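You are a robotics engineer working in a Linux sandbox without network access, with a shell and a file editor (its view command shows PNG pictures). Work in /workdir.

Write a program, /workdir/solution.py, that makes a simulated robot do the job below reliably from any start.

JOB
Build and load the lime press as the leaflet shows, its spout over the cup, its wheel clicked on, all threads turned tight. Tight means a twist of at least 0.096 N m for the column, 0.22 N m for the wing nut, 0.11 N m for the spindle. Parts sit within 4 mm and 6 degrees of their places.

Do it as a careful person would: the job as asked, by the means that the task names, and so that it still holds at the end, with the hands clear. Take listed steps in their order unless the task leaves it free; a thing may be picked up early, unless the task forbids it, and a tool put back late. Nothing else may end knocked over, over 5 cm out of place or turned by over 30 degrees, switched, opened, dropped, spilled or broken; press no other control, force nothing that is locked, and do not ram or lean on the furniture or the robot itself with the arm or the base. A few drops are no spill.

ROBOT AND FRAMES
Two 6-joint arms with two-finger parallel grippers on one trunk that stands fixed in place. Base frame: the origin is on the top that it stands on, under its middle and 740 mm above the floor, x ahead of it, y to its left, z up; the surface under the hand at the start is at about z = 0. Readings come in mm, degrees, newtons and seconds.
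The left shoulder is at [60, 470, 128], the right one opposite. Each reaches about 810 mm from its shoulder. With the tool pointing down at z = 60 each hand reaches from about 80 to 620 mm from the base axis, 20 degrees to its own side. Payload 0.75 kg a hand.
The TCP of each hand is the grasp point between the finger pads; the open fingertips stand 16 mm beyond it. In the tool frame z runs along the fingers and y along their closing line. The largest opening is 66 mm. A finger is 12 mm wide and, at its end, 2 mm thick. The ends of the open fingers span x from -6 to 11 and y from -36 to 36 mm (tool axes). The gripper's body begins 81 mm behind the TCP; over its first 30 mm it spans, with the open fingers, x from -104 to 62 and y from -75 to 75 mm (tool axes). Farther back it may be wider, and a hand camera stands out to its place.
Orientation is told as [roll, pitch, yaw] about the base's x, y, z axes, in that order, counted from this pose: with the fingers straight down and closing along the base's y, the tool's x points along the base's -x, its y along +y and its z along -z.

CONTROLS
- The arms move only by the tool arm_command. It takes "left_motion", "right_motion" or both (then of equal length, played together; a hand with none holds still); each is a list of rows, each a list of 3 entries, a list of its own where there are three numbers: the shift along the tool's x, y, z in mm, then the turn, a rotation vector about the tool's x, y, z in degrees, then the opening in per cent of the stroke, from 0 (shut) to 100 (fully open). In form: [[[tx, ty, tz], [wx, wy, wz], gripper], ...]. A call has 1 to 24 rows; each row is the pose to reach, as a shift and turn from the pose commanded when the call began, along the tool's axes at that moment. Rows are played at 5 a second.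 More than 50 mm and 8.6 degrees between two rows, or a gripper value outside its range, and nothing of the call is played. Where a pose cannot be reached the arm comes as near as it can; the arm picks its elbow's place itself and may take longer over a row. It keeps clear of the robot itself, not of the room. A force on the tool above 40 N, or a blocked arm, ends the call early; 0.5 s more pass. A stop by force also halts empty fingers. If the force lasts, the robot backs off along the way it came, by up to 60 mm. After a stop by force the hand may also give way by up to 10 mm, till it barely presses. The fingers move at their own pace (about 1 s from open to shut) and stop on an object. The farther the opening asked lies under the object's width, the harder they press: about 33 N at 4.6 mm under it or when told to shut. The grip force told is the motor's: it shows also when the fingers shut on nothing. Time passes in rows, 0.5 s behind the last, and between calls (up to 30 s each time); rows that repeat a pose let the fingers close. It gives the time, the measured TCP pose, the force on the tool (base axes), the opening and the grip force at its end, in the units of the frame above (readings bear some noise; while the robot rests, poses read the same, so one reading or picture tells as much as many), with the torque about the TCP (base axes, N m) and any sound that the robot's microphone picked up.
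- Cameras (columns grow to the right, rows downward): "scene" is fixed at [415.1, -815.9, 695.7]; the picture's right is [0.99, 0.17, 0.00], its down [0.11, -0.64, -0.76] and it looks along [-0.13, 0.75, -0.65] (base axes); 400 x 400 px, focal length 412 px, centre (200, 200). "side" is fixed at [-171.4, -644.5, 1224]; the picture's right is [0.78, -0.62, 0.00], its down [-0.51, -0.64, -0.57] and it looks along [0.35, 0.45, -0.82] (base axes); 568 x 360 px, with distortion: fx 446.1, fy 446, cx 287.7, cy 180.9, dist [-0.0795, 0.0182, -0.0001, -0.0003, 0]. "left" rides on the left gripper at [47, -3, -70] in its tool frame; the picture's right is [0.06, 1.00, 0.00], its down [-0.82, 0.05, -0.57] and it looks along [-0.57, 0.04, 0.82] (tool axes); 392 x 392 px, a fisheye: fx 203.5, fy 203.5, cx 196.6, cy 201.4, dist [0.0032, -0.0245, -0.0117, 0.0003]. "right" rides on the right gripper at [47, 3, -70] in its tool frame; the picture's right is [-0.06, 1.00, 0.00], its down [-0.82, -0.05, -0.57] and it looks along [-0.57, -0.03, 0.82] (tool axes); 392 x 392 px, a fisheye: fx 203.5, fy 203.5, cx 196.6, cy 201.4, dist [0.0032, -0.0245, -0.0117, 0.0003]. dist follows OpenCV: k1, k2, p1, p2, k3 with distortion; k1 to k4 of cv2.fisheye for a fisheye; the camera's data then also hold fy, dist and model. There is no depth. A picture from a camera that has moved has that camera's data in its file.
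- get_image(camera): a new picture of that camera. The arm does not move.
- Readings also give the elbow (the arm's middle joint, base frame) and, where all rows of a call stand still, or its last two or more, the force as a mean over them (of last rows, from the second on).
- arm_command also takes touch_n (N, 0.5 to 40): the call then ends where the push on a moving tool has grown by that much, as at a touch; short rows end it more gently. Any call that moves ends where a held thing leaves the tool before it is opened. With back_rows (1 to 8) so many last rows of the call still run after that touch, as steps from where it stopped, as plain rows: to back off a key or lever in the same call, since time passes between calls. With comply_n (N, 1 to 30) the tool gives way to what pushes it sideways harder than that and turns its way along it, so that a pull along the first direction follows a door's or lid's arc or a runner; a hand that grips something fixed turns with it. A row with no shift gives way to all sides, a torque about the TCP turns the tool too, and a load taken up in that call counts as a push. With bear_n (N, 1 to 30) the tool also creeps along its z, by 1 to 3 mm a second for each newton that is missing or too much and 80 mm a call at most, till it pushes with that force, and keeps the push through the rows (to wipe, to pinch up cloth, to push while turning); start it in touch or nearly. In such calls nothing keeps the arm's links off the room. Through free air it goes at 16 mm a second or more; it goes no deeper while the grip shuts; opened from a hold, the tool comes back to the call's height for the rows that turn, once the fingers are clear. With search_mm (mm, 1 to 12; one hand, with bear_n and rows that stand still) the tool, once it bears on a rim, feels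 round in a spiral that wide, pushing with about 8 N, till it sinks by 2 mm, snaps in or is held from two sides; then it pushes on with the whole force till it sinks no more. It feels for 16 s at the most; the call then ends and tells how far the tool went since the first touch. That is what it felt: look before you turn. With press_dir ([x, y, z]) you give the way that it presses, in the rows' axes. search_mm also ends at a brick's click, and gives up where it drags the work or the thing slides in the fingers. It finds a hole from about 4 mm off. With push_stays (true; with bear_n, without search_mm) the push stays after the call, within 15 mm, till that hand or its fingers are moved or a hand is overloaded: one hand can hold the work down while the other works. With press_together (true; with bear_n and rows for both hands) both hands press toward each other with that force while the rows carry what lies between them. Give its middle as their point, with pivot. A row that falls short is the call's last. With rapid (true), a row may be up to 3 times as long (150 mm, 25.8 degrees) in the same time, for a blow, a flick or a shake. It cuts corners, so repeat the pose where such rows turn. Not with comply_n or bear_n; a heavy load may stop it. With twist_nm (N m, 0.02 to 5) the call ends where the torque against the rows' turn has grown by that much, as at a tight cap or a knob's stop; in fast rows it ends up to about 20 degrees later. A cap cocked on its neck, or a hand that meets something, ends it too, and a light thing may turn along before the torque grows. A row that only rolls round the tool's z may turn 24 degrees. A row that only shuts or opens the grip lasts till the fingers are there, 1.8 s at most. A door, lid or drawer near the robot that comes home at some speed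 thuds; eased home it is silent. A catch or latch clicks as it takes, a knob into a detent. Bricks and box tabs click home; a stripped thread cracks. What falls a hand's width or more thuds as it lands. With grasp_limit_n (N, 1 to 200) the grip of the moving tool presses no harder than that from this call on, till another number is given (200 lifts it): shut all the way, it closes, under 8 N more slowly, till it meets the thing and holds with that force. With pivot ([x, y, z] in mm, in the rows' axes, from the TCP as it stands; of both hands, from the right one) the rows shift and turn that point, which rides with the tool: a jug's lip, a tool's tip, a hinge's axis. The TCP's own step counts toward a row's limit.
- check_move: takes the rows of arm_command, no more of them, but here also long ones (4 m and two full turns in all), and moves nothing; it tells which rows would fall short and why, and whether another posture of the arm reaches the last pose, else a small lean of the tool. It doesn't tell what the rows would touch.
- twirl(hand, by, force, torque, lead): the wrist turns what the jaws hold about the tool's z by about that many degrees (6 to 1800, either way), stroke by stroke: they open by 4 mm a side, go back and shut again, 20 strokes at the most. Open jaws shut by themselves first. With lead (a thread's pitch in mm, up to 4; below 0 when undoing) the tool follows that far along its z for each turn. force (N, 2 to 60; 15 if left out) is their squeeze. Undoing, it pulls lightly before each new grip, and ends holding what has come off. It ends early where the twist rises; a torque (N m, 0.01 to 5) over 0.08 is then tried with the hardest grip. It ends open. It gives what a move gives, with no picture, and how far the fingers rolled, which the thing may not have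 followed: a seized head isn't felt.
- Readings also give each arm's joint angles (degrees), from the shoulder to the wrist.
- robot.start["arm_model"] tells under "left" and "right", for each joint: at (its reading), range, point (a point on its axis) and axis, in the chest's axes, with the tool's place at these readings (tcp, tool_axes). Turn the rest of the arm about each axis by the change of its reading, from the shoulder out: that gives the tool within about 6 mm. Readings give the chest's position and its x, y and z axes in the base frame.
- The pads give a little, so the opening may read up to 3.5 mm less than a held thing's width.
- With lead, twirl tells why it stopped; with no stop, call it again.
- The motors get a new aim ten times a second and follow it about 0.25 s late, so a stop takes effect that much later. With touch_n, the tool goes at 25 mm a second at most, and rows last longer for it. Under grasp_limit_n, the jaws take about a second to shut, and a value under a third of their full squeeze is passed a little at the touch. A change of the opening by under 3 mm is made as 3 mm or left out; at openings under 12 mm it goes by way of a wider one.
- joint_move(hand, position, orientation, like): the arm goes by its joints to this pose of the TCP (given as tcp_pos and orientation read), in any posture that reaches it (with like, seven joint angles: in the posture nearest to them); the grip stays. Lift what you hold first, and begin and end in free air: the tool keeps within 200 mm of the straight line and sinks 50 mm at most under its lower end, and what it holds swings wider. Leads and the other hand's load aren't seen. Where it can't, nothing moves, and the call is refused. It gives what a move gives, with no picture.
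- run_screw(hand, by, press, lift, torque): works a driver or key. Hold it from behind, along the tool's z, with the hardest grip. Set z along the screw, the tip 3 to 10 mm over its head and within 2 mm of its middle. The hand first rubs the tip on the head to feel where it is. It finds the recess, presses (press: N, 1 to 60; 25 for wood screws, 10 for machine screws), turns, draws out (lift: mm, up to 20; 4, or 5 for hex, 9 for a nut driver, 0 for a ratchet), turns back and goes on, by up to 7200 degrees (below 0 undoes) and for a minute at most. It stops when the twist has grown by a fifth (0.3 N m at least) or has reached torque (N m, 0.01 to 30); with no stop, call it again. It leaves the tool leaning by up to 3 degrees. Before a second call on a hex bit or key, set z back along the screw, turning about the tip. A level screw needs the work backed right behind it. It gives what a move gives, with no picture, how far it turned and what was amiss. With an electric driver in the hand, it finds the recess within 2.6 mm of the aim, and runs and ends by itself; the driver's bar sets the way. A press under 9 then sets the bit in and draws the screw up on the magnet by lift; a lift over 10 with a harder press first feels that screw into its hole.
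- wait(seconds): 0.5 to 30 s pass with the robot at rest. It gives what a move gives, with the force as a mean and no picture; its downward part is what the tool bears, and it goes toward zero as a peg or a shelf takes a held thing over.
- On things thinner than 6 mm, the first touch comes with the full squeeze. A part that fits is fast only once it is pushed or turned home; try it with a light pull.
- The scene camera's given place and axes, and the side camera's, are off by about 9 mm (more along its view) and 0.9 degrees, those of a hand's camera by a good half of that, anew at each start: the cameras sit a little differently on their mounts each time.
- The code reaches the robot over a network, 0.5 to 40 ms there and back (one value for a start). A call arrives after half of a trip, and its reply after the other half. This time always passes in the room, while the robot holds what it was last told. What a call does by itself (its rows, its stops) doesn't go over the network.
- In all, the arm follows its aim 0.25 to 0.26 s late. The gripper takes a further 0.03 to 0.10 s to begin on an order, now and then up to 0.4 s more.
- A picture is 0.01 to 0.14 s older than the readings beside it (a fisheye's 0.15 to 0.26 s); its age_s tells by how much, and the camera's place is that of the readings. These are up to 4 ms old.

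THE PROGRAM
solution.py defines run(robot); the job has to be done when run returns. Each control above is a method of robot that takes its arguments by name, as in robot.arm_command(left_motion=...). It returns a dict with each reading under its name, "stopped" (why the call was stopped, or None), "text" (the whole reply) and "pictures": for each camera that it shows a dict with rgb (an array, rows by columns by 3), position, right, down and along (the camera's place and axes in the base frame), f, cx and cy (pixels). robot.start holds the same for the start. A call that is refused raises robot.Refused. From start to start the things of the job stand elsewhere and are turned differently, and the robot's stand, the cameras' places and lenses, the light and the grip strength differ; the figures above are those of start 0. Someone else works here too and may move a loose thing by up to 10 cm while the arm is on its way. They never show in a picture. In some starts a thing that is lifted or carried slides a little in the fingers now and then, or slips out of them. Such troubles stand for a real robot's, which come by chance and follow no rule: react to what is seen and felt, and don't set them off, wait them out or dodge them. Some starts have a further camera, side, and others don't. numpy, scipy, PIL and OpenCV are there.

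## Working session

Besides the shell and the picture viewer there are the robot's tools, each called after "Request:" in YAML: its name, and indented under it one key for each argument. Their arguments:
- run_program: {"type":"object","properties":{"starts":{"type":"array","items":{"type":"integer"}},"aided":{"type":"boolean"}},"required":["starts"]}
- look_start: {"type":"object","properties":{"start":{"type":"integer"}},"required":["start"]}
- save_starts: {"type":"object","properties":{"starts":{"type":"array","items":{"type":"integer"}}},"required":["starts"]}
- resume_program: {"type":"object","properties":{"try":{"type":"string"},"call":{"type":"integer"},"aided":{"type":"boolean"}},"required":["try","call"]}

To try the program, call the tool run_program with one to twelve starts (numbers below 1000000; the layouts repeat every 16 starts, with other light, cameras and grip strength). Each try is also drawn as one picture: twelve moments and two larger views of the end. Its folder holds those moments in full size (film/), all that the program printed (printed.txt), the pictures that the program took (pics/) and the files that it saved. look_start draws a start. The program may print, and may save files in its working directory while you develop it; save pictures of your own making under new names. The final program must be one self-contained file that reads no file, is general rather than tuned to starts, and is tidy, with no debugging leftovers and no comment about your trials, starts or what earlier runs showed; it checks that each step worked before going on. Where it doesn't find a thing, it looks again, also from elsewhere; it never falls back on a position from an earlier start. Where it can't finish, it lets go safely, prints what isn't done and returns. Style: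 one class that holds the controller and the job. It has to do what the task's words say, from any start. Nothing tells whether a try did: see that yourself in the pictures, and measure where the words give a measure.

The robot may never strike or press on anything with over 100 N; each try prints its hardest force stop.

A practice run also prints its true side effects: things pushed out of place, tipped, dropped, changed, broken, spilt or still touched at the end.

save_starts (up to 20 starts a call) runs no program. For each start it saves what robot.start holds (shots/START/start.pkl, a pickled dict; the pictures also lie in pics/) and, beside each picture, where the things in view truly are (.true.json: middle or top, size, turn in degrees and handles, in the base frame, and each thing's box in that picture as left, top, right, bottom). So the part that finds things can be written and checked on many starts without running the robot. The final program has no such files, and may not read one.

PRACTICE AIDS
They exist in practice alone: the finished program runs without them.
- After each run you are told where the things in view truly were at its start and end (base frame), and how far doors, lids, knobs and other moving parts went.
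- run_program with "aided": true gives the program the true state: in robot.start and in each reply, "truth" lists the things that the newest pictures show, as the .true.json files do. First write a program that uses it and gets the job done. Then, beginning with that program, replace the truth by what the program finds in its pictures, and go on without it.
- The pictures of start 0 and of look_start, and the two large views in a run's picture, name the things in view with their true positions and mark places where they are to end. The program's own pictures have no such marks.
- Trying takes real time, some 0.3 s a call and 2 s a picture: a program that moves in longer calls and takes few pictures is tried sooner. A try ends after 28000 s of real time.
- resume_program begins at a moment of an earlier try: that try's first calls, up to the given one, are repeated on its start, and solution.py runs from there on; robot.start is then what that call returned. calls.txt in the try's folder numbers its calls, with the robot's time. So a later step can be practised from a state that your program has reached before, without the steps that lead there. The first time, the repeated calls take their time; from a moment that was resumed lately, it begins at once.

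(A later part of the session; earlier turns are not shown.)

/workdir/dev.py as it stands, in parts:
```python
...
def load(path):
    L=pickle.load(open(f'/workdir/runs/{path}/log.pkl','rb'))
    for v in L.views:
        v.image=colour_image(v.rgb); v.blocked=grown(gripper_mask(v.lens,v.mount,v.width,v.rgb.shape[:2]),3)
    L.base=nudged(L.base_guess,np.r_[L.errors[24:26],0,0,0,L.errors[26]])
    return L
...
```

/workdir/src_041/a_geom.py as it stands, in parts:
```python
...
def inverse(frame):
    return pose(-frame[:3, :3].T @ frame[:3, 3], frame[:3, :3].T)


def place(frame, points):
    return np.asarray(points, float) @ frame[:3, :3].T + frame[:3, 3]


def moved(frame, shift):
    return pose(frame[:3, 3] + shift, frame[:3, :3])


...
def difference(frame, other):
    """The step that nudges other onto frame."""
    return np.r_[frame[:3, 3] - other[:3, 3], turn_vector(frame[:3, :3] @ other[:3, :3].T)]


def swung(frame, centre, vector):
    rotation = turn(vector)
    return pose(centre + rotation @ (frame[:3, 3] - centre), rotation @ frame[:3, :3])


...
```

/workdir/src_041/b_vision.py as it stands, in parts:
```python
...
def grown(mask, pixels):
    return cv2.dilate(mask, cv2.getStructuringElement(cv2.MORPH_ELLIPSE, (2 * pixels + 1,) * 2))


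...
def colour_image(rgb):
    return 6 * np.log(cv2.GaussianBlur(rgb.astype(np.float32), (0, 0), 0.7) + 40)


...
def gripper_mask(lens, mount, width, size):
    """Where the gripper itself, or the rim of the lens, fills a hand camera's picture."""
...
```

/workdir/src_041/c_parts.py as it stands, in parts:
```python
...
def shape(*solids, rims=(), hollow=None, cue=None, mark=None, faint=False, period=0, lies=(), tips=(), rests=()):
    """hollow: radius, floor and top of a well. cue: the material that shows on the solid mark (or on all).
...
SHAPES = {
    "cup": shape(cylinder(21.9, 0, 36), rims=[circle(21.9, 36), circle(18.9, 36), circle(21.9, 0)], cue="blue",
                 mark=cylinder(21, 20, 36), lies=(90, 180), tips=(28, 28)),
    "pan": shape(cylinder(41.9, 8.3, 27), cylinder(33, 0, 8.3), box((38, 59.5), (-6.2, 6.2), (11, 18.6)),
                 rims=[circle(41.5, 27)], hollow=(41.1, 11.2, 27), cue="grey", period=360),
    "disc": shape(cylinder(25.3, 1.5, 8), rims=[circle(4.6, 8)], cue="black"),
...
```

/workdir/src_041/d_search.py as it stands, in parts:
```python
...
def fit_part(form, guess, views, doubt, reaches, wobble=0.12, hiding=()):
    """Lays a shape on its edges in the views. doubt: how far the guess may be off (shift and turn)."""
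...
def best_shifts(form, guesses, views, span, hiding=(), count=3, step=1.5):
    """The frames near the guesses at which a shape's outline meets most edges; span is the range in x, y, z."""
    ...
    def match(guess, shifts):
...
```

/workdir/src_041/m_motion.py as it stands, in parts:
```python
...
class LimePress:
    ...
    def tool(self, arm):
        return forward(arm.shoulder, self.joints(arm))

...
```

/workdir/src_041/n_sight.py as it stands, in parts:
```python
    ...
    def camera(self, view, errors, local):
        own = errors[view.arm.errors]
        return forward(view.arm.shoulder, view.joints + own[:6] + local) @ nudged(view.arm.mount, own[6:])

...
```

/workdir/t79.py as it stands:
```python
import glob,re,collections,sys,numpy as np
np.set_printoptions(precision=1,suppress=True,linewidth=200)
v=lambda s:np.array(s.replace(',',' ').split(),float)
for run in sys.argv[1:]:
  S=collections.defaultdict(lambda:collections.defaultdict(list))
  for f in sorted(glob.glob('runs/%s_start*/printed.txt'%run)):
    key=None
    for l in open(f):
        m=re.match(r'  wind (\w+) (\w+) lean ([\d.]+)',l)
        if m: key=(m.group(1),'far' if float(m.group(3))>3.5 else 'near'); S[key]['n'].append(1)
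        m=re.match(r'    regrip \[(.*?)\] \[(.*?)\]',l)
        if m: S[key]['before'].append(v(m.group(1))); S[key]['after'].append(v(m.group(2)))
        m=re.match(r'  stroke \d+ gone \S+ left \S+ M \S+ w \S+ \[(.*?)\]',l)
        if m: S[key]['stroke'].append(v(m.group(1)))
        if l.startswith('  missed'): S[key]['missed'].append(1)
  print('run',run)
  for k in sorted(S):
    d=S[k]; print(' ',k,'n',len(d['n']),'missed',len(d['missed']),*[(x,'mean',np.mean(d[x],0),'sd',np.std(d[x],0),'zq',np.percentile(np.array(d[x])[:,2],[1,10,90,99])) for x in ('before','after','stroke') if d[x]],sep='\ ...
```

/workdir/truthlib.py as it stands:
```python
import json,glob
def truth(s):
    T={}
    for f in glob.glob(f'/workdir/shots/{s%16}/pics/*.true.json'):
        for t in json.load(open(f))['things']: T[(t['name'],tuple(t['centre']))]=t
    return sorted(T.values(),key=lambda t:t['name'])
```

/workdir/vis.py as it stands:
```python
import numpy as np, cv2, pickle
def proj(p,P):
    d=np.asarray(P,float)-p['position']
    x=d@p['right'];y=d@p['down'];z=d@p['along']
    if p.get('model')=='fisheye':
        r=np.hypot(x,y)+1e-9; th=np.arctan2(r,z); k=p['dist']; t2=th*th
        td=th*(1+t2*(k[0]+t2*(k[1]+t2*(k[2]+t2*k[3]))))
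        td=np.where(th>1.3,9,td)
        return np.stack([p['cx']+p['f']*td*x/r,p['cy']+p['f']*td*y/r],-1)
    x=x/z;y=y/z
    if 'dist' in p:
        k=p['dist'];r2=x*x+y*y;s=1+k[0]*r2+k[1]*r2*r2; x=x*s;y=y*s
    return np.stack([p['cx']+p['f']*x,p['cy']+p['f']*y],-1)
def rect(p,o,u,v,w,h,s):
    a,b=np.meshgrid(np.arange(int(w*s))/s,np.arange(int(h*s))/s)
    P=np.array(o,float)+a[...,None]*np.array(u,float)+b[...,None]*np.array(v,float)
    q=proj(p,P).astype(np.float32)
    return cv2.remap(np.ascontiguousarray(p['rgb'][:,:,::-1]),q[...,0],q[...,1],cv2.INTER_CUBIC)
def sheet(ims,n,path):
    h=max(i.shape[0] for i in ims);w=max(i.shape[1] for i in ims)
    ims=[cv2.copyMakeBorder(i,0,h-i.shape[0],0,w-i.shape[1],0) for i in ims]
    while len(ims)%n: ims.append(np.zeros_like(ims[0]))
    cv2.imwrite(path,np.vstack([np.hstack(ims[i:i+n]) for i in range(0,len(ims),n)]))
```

```bash
cd /workdir && python3 t79.py 037 041 | grep -A8 "run\|nut" | grep -v "column\|spindle" | cut -c1-200; python3 - <<'EOF'
import glob,re,numpy as np,collections
for run in ('037','041'):
    R=collections.defaultdict(lambda:[0,0,0])
    for f in glob.glob('/workdir/runs/%s_start*/printed.txt'%run):
        L=open(f).read().split('\n')
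        for a,b in zip(L,L[1:]):
            m=re.match(r'    regrip \[(.*?)\] \[(.*?)\]',a)
            if m:
                z=float(m.group(2).split()[2]); k=int(np.floor(np.clip(z,-8,8)))
                R[k][0]+=1
                mm=re.match(r'  missed ([\d.]+)',b)
                if mm: R[k][1 if float(mm.group(1))>16 else 2]+=1
    print(run,' '.join('%d:%d/%d/%d'%(k,*R[k]) for k in sorted(R)))
EOF
```

```text
run 037
 
      ('nut', 'far')
      n
      6
      missed
      33
      ('before', 'mean', array([ 0. ,  0.3, -0.4]), 'sd', array([0.7, 0.8, 2.8]), 'zq', array([-7.1, -3.7,  2.8,  5.7]))
      ('after', 'mean', array([-0.7,  0. , -0.9]), 'sd', array([1.6, 1.4, 3.6]), 'zq', array([-8.6, -4.7,  4.3,  7.9]))
      ('stroke', 'mean', array([ 0. , -0.4,  0.1]), 'sd', array([2.1, 2.3, 2.7]), 'zq', array([-4.7, -2.5,  4.4,  7.4]))
 
      ('nut', 'near')
      n
      16
      missed
      9
      ('before', 'mean', array([ 0. ,  0.1, -0. ]), 'sd', array([0.6, 0.6, 1.9]), 'zq', array([-5.5, -1.8,  1.4,  4.9]))
      ('after', 'mean', array([-0.2, -0.1, -0.2]), 'sd', array([0.8, 0.6, 2.2]), 'zq', array([-5.8, -2.5,  1.9,  5.7]))
      ('stroke', 'mean', array([-0.1, -0.7, -0.2]), 'sd', array([1.4, 1. , 2. ]), 'zq', array([-3.7, -2.3,  1.7,  5.4]))
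--
run 041
 
      ('nut', 'far')
      n
      14
      missed
      88
      ('before', 'mean', array([ 0.1,  0.2, -1.8]), 'sd', array([0.9, 0.9, 2.7]), 'zq', array([-5.2, -4.1,  1.5,  7.1]))
      ('after', 'mean', array([-0.3, -0.1, -2.3]), 'sd', array([2. , 1.5, 2.9]), 'zq', array([-5.7, -5. ,  1.4,  7.7]))
      ('stroke', 'mean', array([-0. ,  0.2, -0.6]), 'sd', array([2. , 2.3, 2.1]), 'zq', array([-4.8, -3. ,  2.4,  3.9]))
 
      ('nut', 'near')
      n
      18
      missed
      9
      ('before', 'mean', array([ 0.1, -0.1, -0.9]), 'sd', array([0.8, 0.7, 1.6]), 'zq', array([-4.2, -3.1,  1.2,  3.2]))
      ('after', 'mean', array([-0. , -0.1, -1.3]), 'sd', array([0.7, 0.8, 1.6]), 'zq', array([-5. , -3.2,  0.8,  2.8]))
      ('stroke', 'mean', array([ 0.1, -0.6, -1.4]), 'sd', array([1.4, 1.1, 1.4]), 'zq', array([-4.1, -3.2,  0.5,  2.3]))
037 -8:5/5/0 -7:4/3/0 -6:7/6/0 -5:7/5/0 -4:15/6/1 -3:31/5/2 -2:46/2/0 -1:64/0/1 0:66/0/1 1:31/0/0 2:16/0/0 3:8/1/1 4:4/0/0 5:7/0/0 6:4/1/1 7:1/0/0 8:2/0/1
041 -8:1/1/0 -7:1/0/0 -6:12/10/1 -5:38/37/0 -4:49/28/0 -3:71/6/0 -2:75/3/0 -1:65/1/0 0:43/3/0 1:21/0/0 2:6/0/0 3:4/0/0 4:2/0/2 5:3/0/3 8:2/0/2
```

```bash
cd /workdir && for s in 101 112 113; do echo "=== $s"; grep -B4 -A7 "in the way to the nut\|nut is not in the fingers" runs/041_start$s/printed.txt | grep -v "last look" | cut -c1-150 | head -40; done; for s in 103 105; do echo "=== $s"; grep -B6 -A5 "passed its limit" runs/041_start$s/printed.txt | cut -c1-150; done
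```

```text
=== 101
  measure nut [ 423.6 -312.    18.4] [-0.99, -0.08, 0.09] support 0.72 colour 0.98
  stand up at [ 344.8 -274.6   14.3] tilt 34 tool [ 0.   8.3 -5.5]
  plan nut right lean 15 w 9.6 cost 55
something is in the way to the nut.
  measure nut [ 422.  -312.2   18.1] [-0.99, -0.09, 0.12] support 0.82 colour 0.99
  measure nut [ 421.3 -312.5   18.8] [-0.99, -0.12, 0.02] support 0.69 colour 0.97
  stand up at [ 337.8 -232.7   14.3] tilt 34 tool [ 0.  -8.3 -5.5]
  plan nut right lean 0 w 9.6 cost 54
something is in the way to the nut.
  measure nut [ 417.5 -313.7   18.6] [-0.99, -0.1, 0.04] support 0.80 colour 0.98
  measure nut [ 417.3 -313.6   19.1] [-0.99, -0.05, 0.14] support 0.72 colour 0.96
  stand up at [ 337.8 -232.7   14.3] tilt 34 tool [ 0.  -8.3 -5.5]
  plan nut right lean -30 w 9.6 cost 63
something is in the way to the nut.
  measure nut [ 419.6 -313.7   18.8] [-0.99, -0.09, 0.1] support 0.74 colour 0.98
  measure nut [ 419.6 -313.7   18.7] [-0.99, -0.08, 0.09] support 0.71 colour 0.97
  stand up at [ 374.4 -327.    14.3] tilt 34 tool [ 0.   8.3 -5.5]
  plan nut right lean 45 w 9.6 cost 67
  grasp [-0.1  1.1 -0.7  0.   0.   0.1] w 9.6 f 27.9 [-0.7, 0.3, -0.3]
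  put [ 1.2  0.7 -0.3  0.9 -0.5 -0.2] [-1.8, -2.0, 9.5] 9.6
=== 112
  stand up at [ 287.7 -237.6   14.3] tilt 34 tool [-0.  -8.3 -5.5]
  plan nut right lean 15 w 9.6 cost 61
  [728 954s] stopped in row 4 (right hand): the force on the tool changed by as much as was asked; the commanded pose now lies on the row's line, as f
something is in the way to the nut.
  measure nut [ 396.2 -321.    21. ] [0.81, -0.59, -0.01] support 0.72 colour 0.98
  stand up at [ 287.7 -237.6   14.3] tilt 34 tool [-0.  -8.3 -5.5]
  plan nut right lean -15 w 9.6 cost 62
something is in the way to the nut.
  measure nut [ 391.  -318.3   21. ] [0.8, -0.6, -0.03] support 0.68 colour 0.98
  stand up at [ 348.  -368.6   14.3] tilt 34 tool [ 0.   8.3 -5.5]
  plan nut right lean -45 w 9.6 cost 72
  grasp [ 0.4  0.9 -0.9  0.  -0.   0.3] w 9.5 f 33.0 [-0.4, 1.2, 0.2]
  put [ 2.2 -0.2  2.   0.7 -1.1 -0.1] [-2.4, -0.7, 19.7] 9.5
  jam 15.2 17.6
=== 113
  stand up at [ 296.9 -272.8   11.6] tilt 12 tool [-6.9 -0.  -7.2]
  plan nut right lean 56 w 39 cost 39
  grasp [ 1.9  2.2  5.6  0.4 -0.2  0. ] w 50.7 f 0.1 [-0.6, 0.4, 31.7]
the nut is not in the fingers.
  measure nut [ 232.2 -391.3   12.4] [0.94, 0.19, 0.29] support 0.71 colour 0.97
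  stand up at [ 484.7 -430.4    3.2] tilt 24 tool [-3.7 -0.  -9.3]
  plan nut right lean 46 w 39 cost 39
  grasp [2.3 0.6 4.4 0.1 0.  0.1] w 50.5 f 0.0 [3.1, -1.4, 24.8]
the nut is not in the fingers.
  measure nut [ 232.3 -391.1   12. ] [0.93, 0.19, 0.3] support 0.73 colour 0.98
  stand up at [ 484.7 -430.4    3.2] tilt 24 tool [-3.7 -0.  -9.3]
  plan nut right lean 46 w 39 cost 55
  grasp [ 2.6  0.1  4.5  0.1 -0.3 -0.1] w 50.7 f 0.1 [1.9, -1.0, 23.2]
the nut is not in the fingers.
  measure nut [ 232.3 -391.2   12.2] [0.92, 0.21, 0.32] support 0.71 colour 0.99
  stand up at [ 484.7 -430.4    3.2] tilt 24 tool [-3.7 -0.  -9.3]
  plan nut right lean 46 w 39 cost 69
  grasp [-0.   0.5 -0.2  0.1  0.1  0.1] w 37.9 f 33.3 [1.5, 2.1, 6.9]
  put [ 2.2 -0.8  1.6 -0.3 -0.6  0.3] [-3.6, -1.4, 11.6] 37.9
  measure nut [ 486.  -431.2   12.5] [-0.0, 0.0, 1.0] support 0.72 colour 0.94
=== 103
    regrip [ 0.8 -0.  -1.2] [ 0.1 -0.4 -2.7]
  [1122 1573s] stopped in row 16 (right hand): the torque grew by the amount asked
  stroke 11 gone 177 left 0.3 M -0.04 w 14.9 [ 1.4 -1.5 -3.4] 
    regrip [-0.6  1.1 -2.2] [-1.2  0.8 -3.2]
  not tight [0.06, 0.04, 0.04, 0.04, 0.04, 0.02] w 14.6 
  bar 0.61 659 [-1.3  4.8 -0.9 -0.7]
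  [1142 1596s] stops so far: 1, the hardest at 58 N / stopped in row 1 (right hand): the force on the tool passed its limit at 58 N (the readings are 
    regrip [1.  0.6 0.2] [0.4 0.3 3.1]
  [1143 1600s] stops so far: 1, the hardest at 58 N / stopped in row 9 (right hand): the torque grew by the amount asked
  stroke 12 gone 76 left 0.0 M -0.10 w 15.1 [ 5.6 -2.1  2.8] 
  tight [0.16, 0.22, 0.24, 0.2, 0.25, 0.31] w 15.1 
TRUE fasten nut  []
=== 105
    regrip [-0.7 -0.9 -3. ] [-0.9 -0.3 -1.3]
  stroke 5 gone 180 left 3.8 M 0.05 w 14.8 [ 0.   0.6 -1.3] 
    regrip [-0.4 -0.6 -2.4] [-0.5 -0.4 -2.3]
  stroke 6 gone 179 left 3.1 M 0.05 w 14.8 [ 0.8  0.6 -2.7] 
    regrip [-1.2 -0.7 -2.5] [-0.9 -0.8 -2.5]
  stroke 7 gone 179 left 2.5 M 0.12 w 14.8 [ 1.3  0.8 -2.9] 
  [1416 1324s] stops so far: 1, the hardest at 40 N / stopped in row 1 (left hand): the force on the tool passed its limit at 40 N (the readings are f
    regrip [-0.2 -0.3 -3.1] [ 0.4 -0.3 -0. ]
  missed 21.1 [ 0.4 -0.3 -0. ]
    regrip [ 0.9 -0.1  1. ] [0.6 0.7 0.9]
  stroke 8 gone 179 left 1.9 M 0.04 w 14.8 [-0.3 -0.   0.4] 
    regrip [ 1.1 -0.4 -0.7] [ 0.8  0.5 -0.6]
```

```bash
cd /workdir && for s in 101 112 113; do python3 show.py 041_start$s | tr '|' '\n' | sed -n '/washer/,$p' | grep grasp | head -8 | tr '\n' '|'; echo; grep -n "== mark.*washer" runs/041_start$s/printed.txt; done
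```

```text
 122 r grasp  n781 | 135 r grasp  n868 | 142 r grasp  n893 | 149 r grasp  n918 | 156 r grasp  n944 | 159 r grasp  n972 | 176 r grasp  n1161 | 188 r grasp  n1377 |
152:== mark 771 t=1023 wall=1478 washer
167:== mark 832 t=1099 wall=1601 washer
 117 r grasp  n693 | 123 r grasp  n727 | 126 r grasp  n743 | 129 r grasp  n758 | 132 r grasp  n789 | 146 r grasp  n1140 | 149 r grasp  n1162 | 161 r grasp  n1349 |
143:== mark 684 t=895 wall=1312 washer
152:== mark 716 t=936 wall=1370 washer
 111 r grasp  n692 | 118 r grasp  n733 | 121 r grasp  n755 | 124 r grasp  n777 | 127 r grasp  n799 | 130 r grasp  n820 | 143 r grasp  n1030 | 146 r grasp  n1056 |
137:== mark 682 t=890 wall=1253 washer
148:== mark 719 t=941 wall=1320 washer
```

```bash
cd /workdir && python3 show.py 041_start101 133 135 142 kinds=nut half=80 k=2 cols=3 && cp v/s.png v/a.png && python3 show.py 041_start112 122 123 126 kinds=nut half=80 k=2 cols=3 && cp v/s.png v/b.png && python3 show.py 041_start113 117 118 121 kinds=nut half=80 k=2 cols=3 && python3 -c "
import cv2,numpy as np
cv2.imwrite('v/s.png',np.vstack([cv2.imread('v/%s.png'%n) for n in 'abs']))"
```

```text
(no output)
```

View /workdir/v/s.png

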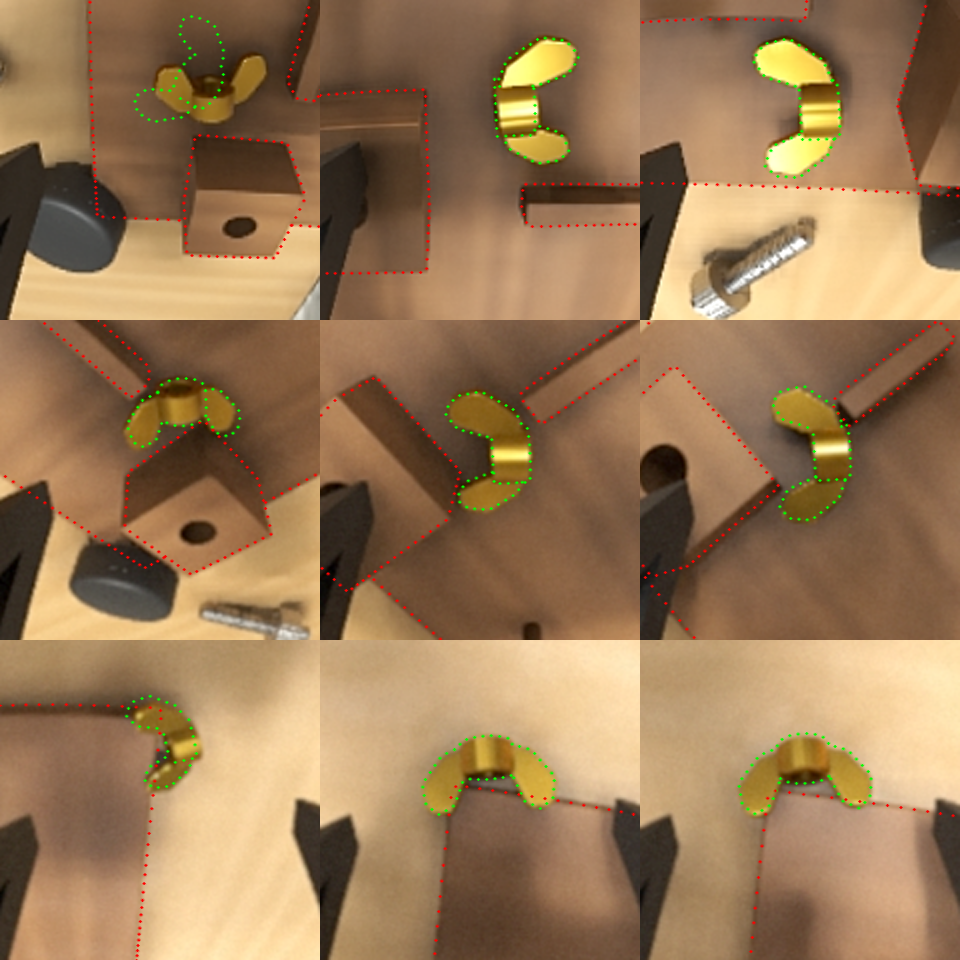

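```bash
cd /workdir && for s in 100 106; do awk '/measure spindle/{f=1} f' runs/041_start$s/printed.txt | tac | awk '/== mark.*nut/{exit} {print}' | tac | grep "plan spindle\|hold\|poke\|bar\|^the" | head -34 | cut -c1-100;  python3 show.py 041_start$s | tr '|' '\n' | grep spindle | tr '\n' '|'; echo; done
```

```text
  plan spindle right lean 64 w 28 cost 74
  hold 0.73 169 [-0.7 -0.2  2.8  0.   2.   0. ]
  poke [-3.1  5.2  0. ] at [-0.2 -0.1 26.1] reached 1.1 [-1.1, 1.2, 4.8]
  hold 0.76 168 [ 0.3  0.1 -0.4 -0.1  1.4  0.3]
  poke [-0.6 -0.3  1.1] at [-0.6  1.9 27.7] reached -0.6 [-1.0, -0.8, 4.8]
  hold 0.61 167 [-1.  -0.1  4.1  0.1 -2.6 -0.1]
  poke [1.1 0.7 1.1] at [ 0.2 -0.2 25.7] reached -1.6 [-1.6, -0.5, 5.8]
  hold 0.78 169 [ 1.7  0.5 -1.3 -0.2  3.6  0.4]
  poke [-0.6  1.7  1.1] at [ 0.2 -0.2 26.4] reached -1.5 [1.8, 1.2, 3.0]
  hold 0.73 170 [ 1.5  0.4 -1.2 -0.1  3.5  0.2]
  poke [-2.4  0.7  1.1] at [-0.5  0.2 25.7] reached 0.9 [-0.1, 0.5, 6.1]
  hold 0.71 171 [ 1.5  0.3 -1.2 -0.1  3.   0.2]
  poke [-2.4 -1.3  1.1] at [-0.3 -0.5 25.5] reached 0.9 [-0.5, 2.1, 5.0]
  hold 0.65 183 [ 1.3  0.3 -0.8 -0.1  1.8  0.2]
  poke [-0.6 -2.3  1.1] at [-0.1 -0.6 26.8] reached -1.3 [2.8, 2.3, 4.4]
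  hold 0.60 171 [ 0.7  0.7  1.2 -0.2  2.1  0.4]
  poke [ 1.1 -1.3  1.1] at [-0.6  0.  25.9] reached -0.4 [0.2, -0.7, 4.9]
the spindle does not go into its place.
  hold 0.66 171 [ 1.2  0.2  4.7 -0.1 -1.7  0.2]
  poke [-5.8 -1.6  0. ] at [ 0.8 -0.5 25.8] reached 1.4 [2.8, 0.7, 6.0]
  hold 0.62 172 [ 1.3 -0.  -3.5  0.   3.3 -0.1]
  poke [ 0.2 -0.9  1.4] at [ 0.2  0.2 25.1] reached 0.1 [2.5, 1.8, 7.7]
  hold 0.67 174 [ 1.8  1.3  1.2 -0.3  0.3  0.7]
  poke [2.  0.1 1.4] at [-0.1  0.4 26.3] reached -0.0 [1.0, -1.0, 4.7]
  hold 0.67 174 [ 2.   1.  -0.1 -0.2  1.   0.5]
  poke [0.2 1.1 1.4] at [ 2.4  1.  27.9] reached 0.5 [2.4, 1.2, 7.3]
  hold 0.69 173 [ 1.8  0.9 -0.3 -0.2  1.2  0.5]
  poke [-1.5  0.1  1.4] at [-0.4  0.3 25.7] reached 0.1 [1.0, -0.4, 3.9]
  hold 0.70 184 [ 1.7  0.8 -0.1 -0.1  0.9  0.4]
  poke [-1.5 -1.9  1.4] at [ 0.2  0.5 29.8] reached -0.5 [1.4, -0.3, 4.4]
  hold 0.68 182 [ 0.5  0.6  1.8 -0.1  0.6  0.2]
the spindle has slipped out of the fingers.
  hold 0.94 127 [-0.3 -0.   0.1 -0.1  0.2  0. ]
  poke [0. 0. 0.] at [ 0.1 -0.6 14.6] reached -6.8 [3.8, 6.3, 1.3]
 212 r sight_site spindle n1652 | 213 r swivelled spindle n1659 | 214 r swivelled spindle n1669 | 215 r swivelled spindle n1679 | 216 r swivelled spindle n1689 | 217 r swivelled spindle n1697 | 218 r swivelled spindle n1704 | 219 r swivelled spindle n1713 | 220 r sight_site spindle n1722 | 221 r swivelled spindle n1729 | 222 r swivelled spindle n1736 | 223 r swivelled spindle n1743 | 224 r swivelled spindle n1753 | 225 r swivelled spindle n1762 | 226 r swivelled spindle n1772 |
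  plan spindle right lean 30 w 28 cost 14
  hold 0.86 164 [ 0.6  1.1  2.  -0.9  0.6  0.5]
  poke [-4.2  4.3  0. ] at [-0.3  0.2 24.1] reached 0.4 [0.2, 0.9, 8.5]
  hold 0.74 165 [ 2.8 -0.1 -1.9  0.   3.4 -0. ]
  poke [0.  0.  0.4] at [-0.3  0.5 25.9] reached -1.3 [-1.5, 0.5, 7.4]
  hold 0.76 166 [-0.  -0.4  0.5  0.3  0.  -0.2]
  poke [1.8 1.  0.4] at [ 0.4 -0.7 24.4] reached -0.9 [-4.1, -5.4, 8.2]
  hold 0.79 165 [ 0.3 -0.2  1.3  0.1 -0.2 -0. ]
  poke [0.  2.  0.4] at [ 0.4  0.5 27. ] reached -0.4 [-3.0, -3.4, 8.7]
  hold 0.80 164 [ 0.8 -0.1  1.6  0.1  0.2 -0. ]
  poke [-1.7  1.   0.4] at [-0.2  0.9 26.7] reached -0.3 [0.2, 1.1, 8.0]
  hold 0.81 164 [ 1.2 -0.3  1.3  0.2  0.6 -0.1]
  poke [-1.7 -1.   0.4] at [-0.1  0.4 25.5] reached -0.3 [1.6, 0.2, 8.9]
  hold 0.76 164 [ 1.  -0.3  1.6  0.2  0.6 -0.1]
  poke [ 0.  -2.   0.4] at [-0.5 -0.7 25.3] reached -0.0 [0.1, -0.3, 6.6]
  hold 0.77 164 [ 0.9 -0.2  1.8  0.1  0.6 -0.1]
  poke [ 1.8 -1.   0.4] at [-0.9  0.2 25.2] reached 0.2 [-4.8, -3.8, 9.5]
the spindle does not go into its place.
  hold 0.78 163 [ 0.6 -0.4  2.6  0.3 -0.  -0.2]
  poke [-4.2  4.3  0. ] at [-0.1  0.7 25.4] reached -0.0 [-0.3, 0.4, 8.7]
  hold 0.77 166 [ 2.4 -0.2 -1.9  0.1  2.6 -0.1]
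  poke [ 0.2  0.2 -0. ] at [ 0.1  1.3 26.8] reached -1.7 [-1.3, -1.2, 7.7]
  hold 0.95 147 [ 0.3  0.1  0.1  0.1 -0.2 -0. ]
  poke [0. 0. 0.] at [-0.5 -0.2 15.2] reached -9.1 [2.0, 3.1, 4.7]
 196 r sight_site spindle n1480 | 197 r swivelled spindle n1487 | 198 r swivelled spindle n1493 | 199 r swivelled spindle n1499 | 200 r swivelled spindle n1508 | 201 r swivelled spindle n1517 | 202 r swivelled spindle n1525 | 203 r swivelled spindle n1531 | 204 r sight_site spindle n1540 | 205 r swivelled spindle n1547 |
```

```bash
cd /workdir && cat > t87.py <<'EOF'
from dev import *
import re
def test(run,i):
    v=L.views[i]; form=SHAPES['washer']; tool=v.camera@inverse(v.mount); hold=v.hold; point=Z*1.5
    axes=np.kron(np.eye(2),tool[:3,:3])
    doubt=axes@np.diag([1.5,.5,2,.7,2,.7])**2@axes.T
    r=fit_part(form,tool@hold,[v],doubt,(8,5,3,2)); out=['%s %d %s first %.2f'%(run,i,v.tag,r.support),difference(inverse(tool)@r.frame,hold)[[0,2,4]].round(1)]
    if r.support<0.45:
        for lo,hi in ((-75,-30),(-25,25),(30,75)):
            G=[tool@moved(swung(hold,place(hold,point),Y*p),[x,0,z]) for x in range(-6,7,3) for z in range(-6,7,3) for p in range(lo,hi+1,5)]
            f=max((fit_part(form,g,[v],doubt,(5,3,2)) for g in best_shifts(form,G,[v],(0,0,0))),key=lambda e:e.support)
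            out+=['| %.2f'%f.support,difference(inverse(tool)@f.frame,hold)[[0,2,4]].round(1)]
        print(*out)
    return r.support
S=[]
for run in sorted(glob.glob('runs/041_start*'))+sorted(glob.glob('runs/037_start*')):
    run=run[5:]; L=pickle.load(open(f'runs/{run}/log.pkl','rb'))
    for i,v in enumerate(L.views):
        if v.load=='washer' and v.tag in('sight_site',):
            v.image=colour_image(v.rgb); v.blocked=grown(gripper_mask(v.lens,v.mount,v.width,v.rgb.shape[:2]),3); S.append(test(run,i))
print(np.sort(S).round(2))
EOF
python3 t87.py; grep -n "lies\|gleams\|\.tips\|\.rests" src/[bdo]_*.py | cut -c1-190
```

```text
041_start100 102 sight_site first 0.20 [-0.6  0.5  0.5] | 0.34 [ -4.7   0.4 -76.6] | 0.35 [-2.4  3.4 25. ] | 0.53 [ 1.  -0.5 35.4]
041_start104 110 sight_site first 0.43 [0.1 0.5 0.1] | 0.39 [ -0.5  -4.1 -55. ] | 0.59 [-0.3  5.4 -4.6] | 0.74 [ 0.8  3.7 65.9]
041_start104 119 sight_site first 0.45 [1.7 0.8 0. ] | 0.38 [ -6.5   7.5 -49.7] | 0.60 [  0.5  -2.6 -18.3] | 0.26 [-0.7  2.6 29.9]
041_start113 112 sight_site first 0.42 [0.1 0.4 0.5] | 0.45 [ -0.9   2.5 -69.8] | 0.68 [-0.1  2.9 11. ] | 0.45 [ 3.3 -0.1 30. ]
[0.2  0.42 0.43 0.45 0.45 0.46 0.51 0.53 0.55 0.55 0.55 0.55 0.56 0.59 0.59 0.6  0.6  0.63 0.63 0.63 0.63 0.64 0.64 0.64 0.64 0.65 0.65 0.66 0.67 0.68 0.68 0.69 0.69 0.69 0.71 0.71 0.71 0.71 0.71
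 0.72 0.73 0.75 0.76 0.76 0.76 0.77 0.78 0.79 0.79 0.81 0.82 0.85 0.92]
src/b_vision.py:54:    """Whether the solid lies between the eye and each point."""
src/d_search.py:69:    middle, gleams = place(guess, form.middle), form.gleams and abs(guess[2, 2]) < 0.5
src/d_search.py:81:        found = gleam(form, eye, guess[2, :3]) if gleams else outline(form, eye)
src/d_search.py:85:    sights = [Data(lens=view.lens, image=grey_image(view.rgb) if gleams else view.image, blocked=view.blocked, edges=edges)
src/d_search.py:191:    for tilt, height in form.rests:
src/d_search.py:218:    if abs(axis[2]) < 0.6 and form.rests:
src/d_search.py:244:    """The likeliest of all poses in which a part can come to rest on a floor near a point of it."""
src/d_search.py:246:    for tilt in (0, *form.lies):
src/d_search.py:308:    axes = turn_onto(axes[:, 2], turn(Z * yaw) @ turn(Y * (form.lies[0] if lying else 0)) @ Z) @ axes
src/d_search.py:389:    tilts = np.where(chance.random(count) < 0.1, np.radians(chance.choice([0.5, *form.lies], count)), np.arccos(chance.uniform(lowest, 1, count)))
src/d_search.py:455:        odd = np.abs(np.degrees(np.arccos(axes[:, 2:].clip(-1, 1))) - [0, *form.lies]).min(1)
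src/d_search.py:492:        if form.rests and abs(frame[2, 2]) < 0.6:
src/o_stock.py:29:        """The free places at which the views may show a part, the likeliest first."""
src/o_stock.py:34:        if part.fallen and (form.faint or form.gleams):
src/o_stock.py:43:        tilts = form.lies if part.kind == "spindle" else (0, *form.lies[:part.fallen or part.kind == "nut"])
```

```bash
cd /workdir && sed -n 22,49p src/o_stock.py; sed -n 160,335p src/d_search.py
```

```text
        others = self.placed([part]) + [(self.base(), BASE.solids[1:] if part and part.fallen else BASE.solids)]
        return (not (x > 186 and abs(y) < 212 + 35 * (x > 200)) and distance_to(others, point[None]) > 3
                and all(norm(point[:2] - arm.shoulder[:2]) > 105 for arm in self.arms.values())
                and point[0] > (-50 if self.started else 70) and abs(point[1]) < 590 and norm(point[:2]) > 70
                and not (part and sum(norm(point - miss) < 15 for miss in part.misses) > 1))

    def spot(self, part, views):
        """The free places at which the views may show a part, the likeliest first."""
        if not views:
            return []
        form = part.shape
        known, outlined = self.placed([part]) + [(self.base(), BASE.solids[part.fallen and form.cue != "red":])], []
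        if part.fallen and (form.faint or form.gleams):
            found = outlined_places(form, [masked(view, known) for view in views], self.obstacles([part]))
            outlined = [frame for _, frame in found if self.is_free(place(frame, form.middle), part)]
            if form.faint:
                return outlined
        known.append((self.base(), LEAFLET.solids))
        if form.cue == "steel" and "board" in self.boards:
            known.append((self.boards["board"].frame, BOARD.solids))
        views = [masked(view, known) for view in views]
        tilts = form.lies if part.kind == "spindle" else (0, *form.lies[:part.fallen or part.kind == "nut"])
        levels = (5, 20) if part.fallen else (20,) if part.kind == "washer" else (5,)
        frames = sightings(form, views, tilts, levels, lambda point: self.is_free(point, part), self.floors())
        if part.kind == "column" and "tray" in self.boards:
            stands = [pose(point) for point in place(self.boards["tray"].frame, COLUMN_PLACES)]
            frames = [frame for frame in stands if self.is_free(place(frame, form.middle), part)] + frames
        return frames[:2] + outlined[:1] + frames[2:]

def fit_spout(form, frame, views, hiding=(), swing=180):
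    """Fits the pan anew after turning it, by up to swing degrees, so that its spout meets most edges."""
    guesses = [frame @ pose(rotation=turn(Z * yaw)) for yaw in np.arange(-swing, swing, 1.5)]
    scores = np.zeros(len(guesses))
    for view in views:
        field = edge_field(view.image) * (view.blocked == 0)[..., None]
        for index, guess in enumerate(guesses):
            eye = place(inverse(guess), view.camera[:3, 3])
            edges = line_edges(hull(form.solids[2].corners, eye), form.solids[2].centre, eye, spacing=0.006)
            edges = place(guess, edges[~hidden(edges[:, 0], eye, form.solids[0])])
            scores[index] += edges_met(view, field, edges, np.zeros((1, 3)))[0] - 0.1 * len(edges)
    best = guesses[np.argmax(scores + 0.5 * (np.roll(scores, 1) + np.roll(scores, -1)))]
    return fit_part(form, best, views, (1, 1, 0.5, 0.3, 0.3, 2), (2.5, 2), hiding=hiding)


def lying_steel(form, frame, views, floors, hiding=(), span=13.5, yaws=range(0, 360, 8)):
    """The pose of a steel part on its side, found by its grey bands; floors are what it may lie on."""
    fields = [slope_field(grey_image(view.rgb)) * (view.blocked == 0)[..., None] for view in views]

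    def match(guess, shifts):
        total = 0.0
        for view, field in zip(views, fields):
            eye = view.camera[:3, 3]
            edges = place(guess, gleam(form, place(inverse(guess), eye), guess[2, :3], 0.016))
            edges = edges[clear_sight(edges[:, 0], eye, hiding)]
            total += slopes_met(view, field, edges, shifts) / (len(edges) + 10)
        return total / len(views)

    steps = np.arange(-span, span + 1, 1.5)
    shifts, fits = np.array(list(itertools.product(steps, steps, [0]))), []
    for tilt, height in form.rests:
        middle = np.r_[place(frame, form.middle)[:2], height]
        guesses = [pose(middle - axes @ form.middle, axes) for yaw in yaws for axes in [turn(Z * yaw) @ turn(Y * tilt)]]
        scores = np.array([match(guess, shifts) for guess in guesses])
        guess, shift = np.unravel_index(scores.argmax(), scores.shape)
        result = fit_part(form, moved(guesses[guess], shifts[shift]), views, (2, 2, 0.7, 0.7, 0.7, 5), (4, 2.5, 2), hiding=hiding)
        points = place(result.frame, surface_points(form.solids))
        along = (points - result.frame[:3, 3]) @ result.frame[:3, 2] / form.height
        gaps = [abs(distance_to(floors, points[end])) for end in (along < 0.5, along > 0.5)]
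        result.support = match(result.frame, np.zeros((1, 3)))[0] - 0.15 - 0.1 * ramp(max(gaps), 2, 5)
        fits.append(result)
    return max(fits, key=lambda result: result.support)


def levelled(form, frame):
    axes = turn(Z * heading(frame[:3, 0])) @ turn(X * 180 * (frame[2, 2] < 0))
    return pose(place(frame, form.middle) - axes @ form.middle, axes)


def spun(form, frame):
    """A frame at all those turns about its axis that are hard to tell from afar."""
    return [frame @ pose(rotation=turn(Z * yaw)) for yaw in range(0, 180 if form.cue == "brass" else 1, 15)]


def rest_near(form, frame, views, floors, hiding=(), span=9):
    """The pose in which a loose part rests, found anew round an earlier estimate."""
    middle, axis = place(frame, form.middle), frame[:3, 2]
    if abs(axis[2]) < 0.6 and form.rests:
        return lying_steel(form, frame, views, floors, hiding)
    if form.height > 100:
        return refit(form, [pose(middle - form.middle)], views, (span + 4, span + 4, 3), 0.4, hiding)
    if abs(axis[2]) < 0.6:
        even = swung(frame, middle, turn_vector(turn_onto(frame[:3, 0], unit(frame[:3, 0] * [1, 1, 0])))) if form.period else frame
        guesses = [swung(swung(even, middle, axis * roll), middle, Z * yaw)
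                   for roll in ((-17, 0, 17) if form.period else (0,)) for yaw in range(0, 360, 15)]
        rough = best_shifts(form, guesses, views, (4.5, 4.5, 3), hiding, 4)
        return refit(form, rough + [frame], views, (span, span, 4.5), 6, hiding)
    level = levelled(form, frame)
    result = refit(form, [frame] + spun(form, level), views, (span, span, 6), 6, hiding)
    if result.support < 0.6:
        tipped = [swung(level, middle, turn(Z * side) @ X * 15) for side in range(0, 360, 45)]
        result = max(result, refit(form, tipped, views, (span + 4, span + 4, 7.5), 6, hiding), key=lambda each: each.support)
    flat = refit(form, [levelled(form, result.frame)], views, (3, 3, 3), 0.4, hiding)
    if flat.support > 0.9 * result.support:
        result = flat
    return fit_spout(form, result.frame, views, hiding) if form.period == 360 else result


def evidence(result):
    return (result.support - 0.3) * result.count


def rest_anyhow(form, point, views, floors, hiding):
    """The likeliest of all poses in which a part can come to rest on a floor near a point of it."""
    fits = []
    for tilt in (0, *form.lies):
        yaws = range(0, (360 if tilt % 180 else form.period) or 1, 15)
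        guesses = [pose(point, turn(Z * yaw)) @ resting(form, tilt) for yaw in yaws]
        fits.append(rest_near(form, best_shifts(form, guesses, views, (12, 12, 1.5), hiding, 1)[0], views, floors, hiding, 4.5))
    return max(fits, key=evidence)


def socket_down(form, frame, views):
    """The frame of the wheel, turned over if the views show its dark socket in the other face."""
    votes = 0.0
    for view, (height, side) in itertools.product(views, ((0, -1), (form.height, 1))):
        middle, ring = (project(view, place(frame, np.vstack([circle(radius, height) for radius in radii])))
                        for radii in ((1, 3, 5), (12, 15, 18)))
        light = view.rgb.max(2).astype(np.float32)
        dark = np.percentile(sample(light, middle), 20) < 0.6 * np.median(sample(light, ring))
        facing = side * frame[:3, 2] @ unit(view.camera[:3, 3] - frame[:3, 3])
        votes += side * (-1 if dark else 1) * ramp(facing, 0.3, 0.6) * (sample(view.blocked, middle, 1) == 0).all()
    return frame if votes >= 0 else swung(frame, place(frame, form.middle), frame[:3, 0] * 180)


def colour_match(form, frame, views):
    """How much of a shape's own material the views show inside its outline."""
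    values = []
    for view in views:
        inside = paint(np.zeros_like(view.blocked), view.lens, inverse(view.camera) @ frame, form.marks)
        values.append(cue_image(view, form.cue)[(inside > 0) & (view.blocked == 0)])
    values = np.hstack(values)
    return float(values.mean()) if len(values) else 0.0


def find_patch(views, cue, height, closing, free=lambda point: True):
    """The frame of the largest oblong of a material, with x along its long side."""
    window = np.s_[::2, ::2]
    patch = (plan_view(views, cue, height, window)[0] > 0.45).astype(np.uint8)
    patch = cv2.morphologyEx(patch, cv2.MORPH_OPEN, np.ones((3, 3), np.uint8))
    patch = cv2.morphologyEx(patch, cv2.MORPH_CLOSE, np.ones((closing, closing), np.uint8))
    patch = cv2.morphologyEx(patch, cv2.MORPH_OPEN, np.ones((11, 11), np.uint8))
    count, labels = cv2.connectedComponents(patch)
    patches = [GRID[window][labels == label] for label in range(1, count)]
    patches = [points for points in patches if len(points) > 1000 and free(np.r_[points.mean(0), height])]
    if not patches:
        return None
    points = max(patches, key=len)
    centre, size, yaw = cv2.minAreaRect(points.astype(np.float32))
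    return pose([*centre, 0], turn(Z * (yaw + 90 * (size[0] < size[1]))))


def on_floor(form, axes, point):
    """The frame with these axes in which a shape touches a level floor, its middle over a point of that floor."""
    low = min((body.corners @ axes[2]).min() for body in form.solids)
    return pose(point - axes @ form.middle * [1, 1, 0] - Z * low, axes)


def resting(form, tilt):
    """The shape on a floor at height 0, its middle over the origin; when tilted its top points along x."""
    return on_floor(form, turn(Y * tilt) @ turn(Z * 90 * (tilt % 180 > 0)), np.zeros(3))


def laid(form, frame, point, yaw):
    """A frame turned to a yaw and set to rest on a level floor, its middle over the point and any wings level."""
    lying, axes = abs(frame[2, 2]) < 0.6, frame[:3, :3]
    axes = turn(Z * (yaw - heading(axes[:, 2 if lying else 0]))) @ axes
    axes = turn_onto(axes[:, 2], turn(Z * yaw) @ turn(Y * (form.lies[0] if lying else 0)) @ Z) @ axes
    if form.period:
        axes = turn_onto(axes[:, 0], unit(axes[:, 0] * [1, 1, 0])) @ axes
    return on_floor(form, axes, point)


def likely_places(form, views, tilts, levels):
    """Poses at which the shape's material stands out from its surroundings, as (contrast, frame)."""
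    found = []
    for tilt, floor in itertools.product(tilts, levels):
        rest = resting(form, tilt)
        marks = [place(rest, body.corners) for body in (form.solids if tilt else form.marks)]
        plan, seen = plan_view(views, form.cue, floor + np.vstack(marks)[:, 2].mean() + 2)
        period = 360 if tilt % 180 else form.period
        yaws = np.arange(0, period, 15) if period else [0]
        half = int(np.abs(np.vstack(marks)[:, :2]).max() / GRID_STEP) + 8
        scores = []
        for yaw in yaws:
            inside = np.zeros((2 * half + 1,) * 2, np.uint8)
            for mark in marks:
                cells = (mark @ turn(Z * yaw).T)[:, 1::-1] / GRID_STEP + half
                cv2.fillConvexPoly(inside, cv2.convexHull(np.round(cells * 4).astype(np.int32)), 1, shift=2)
            around = grown(inside, 5) - grown(inside, 1)
            scores.append(cv2.filter2D(plan, -1, inside / inside.sum() - around / around.sum(), borderType=cv2.BORDER_REPLICATE))
        score = np.max(scores, 0) * (seen > 0.15)
        for _ in range(14):
            cell = np.unravel_index(score.argmax(), score.shape)
            if score[cell] > 0.1:
```

```bash
cd /workdir; ls; wc -c src/*; cat build.sh; cat ed.py
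```

```text
__pycache__
build.sh
cal1.pkl
dev.py
dims.py
dims2.py
e1.py
e2.py
e3.py
e4.py
ed.py
ex.py
ex_drop.py
ex_full.py
ex_jump.py
ex_rad.py
ex_stress.py
ex_up.py
ex_wander.py
exh.py
exlib.py
fit0.py
kin.py
lint.py
mock.py
mock2.py
mon.sh
nuis.pkl
o1.txt
o2.txt
off.py
pics
runs
shots
show.py
solution.py
src
src_030
src_031
src_033
src_034
src_035
src_036
src_037
src_041
start0
t1.py
t10.py
t11.py
t12.py
t13.py
t14.py
t15.py
t16.py
t17.py
t18.py
t19.py
t2.py
t20.py
t21.py
t22.py
t23.py
t24.py
t25.py
t26.py
t27.py
t3.py
t30.py
t31.py
t31f.py
t32.py
t33.py
t34.py
t35.py
t4.py
t40.py
t41.py
t42.py
t5.py
t50.py
t51.py
t52.py
t53.py
t54.py
t5b.py
t6.py
t60.py
t61.py
t62.py
t63.py
t64.py
t65.py
t66.py
t67.py
t7.py
t70.py
t71.py
t72.py
t73.py
t74.py
t75.py
t76.py
t77.py
t78.py
t79.py
t8.py
t80.py
t81.py
t82.py
t83.py
t84.py
t85.py
t86.py
t87.py
t9.py
truthlib.py
v
vis.py
  5090 src/a_geom.py
 12348 src/b_vision.py
 13471 src/c_parts.py
 29012 src/d_search.py
 13527 src/m_motion.py
  6708 src/n_sight.py
  3261 src/o_stock.py
 29112 src/p_hand.py
 17312 src/q_set.py
 11276 src/r_turn.py
  5844 src/s_job.py
  4204 src/x_dbg.py
    47 src/z_run.py
151212 total
#!/bin/bash
# build.sh [experiment file [try:call ...]]; without arguments: the final program (debug lines stripped)
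cd /workdir; if [ -n "$1" ]; then cat src/[a-w]_*.py src/x_dbg.py $1 > solution.py; else cat src/[a-w]_*.py src/z_*.py | grep -v '^ *DEBUG\b' > solution.py; fi
for a in "${@:2}"; do python3 -c "
import pickle,base64
t,n='$a'.split(':'); n=int(n); T=float([l for l in open('runs/%s/calls.txt'%t) if l.split()[:1]==[str(n)]][0].split()[1])
print('RESUME.append((%r,%d,%r))'%(T,n,base64.b64encode(pickle.load(open('runs/%s/states.pkl'%t,'rb'))[n])))" >> solution.py; done
python3 -m py_compile solution.py
import glob
def sub(a,b,n=1):
    F=[f for f in sorted(glob.glob('/workdir/src/*.py')) if a in open(f).read()]
    assert len(F)==1,(F,a); s=open(F[0]).read(); assert n!=1 or s.count(a)==1,(s.count(a),a); open(F[0],'w').write(s.replace(a,b))
```

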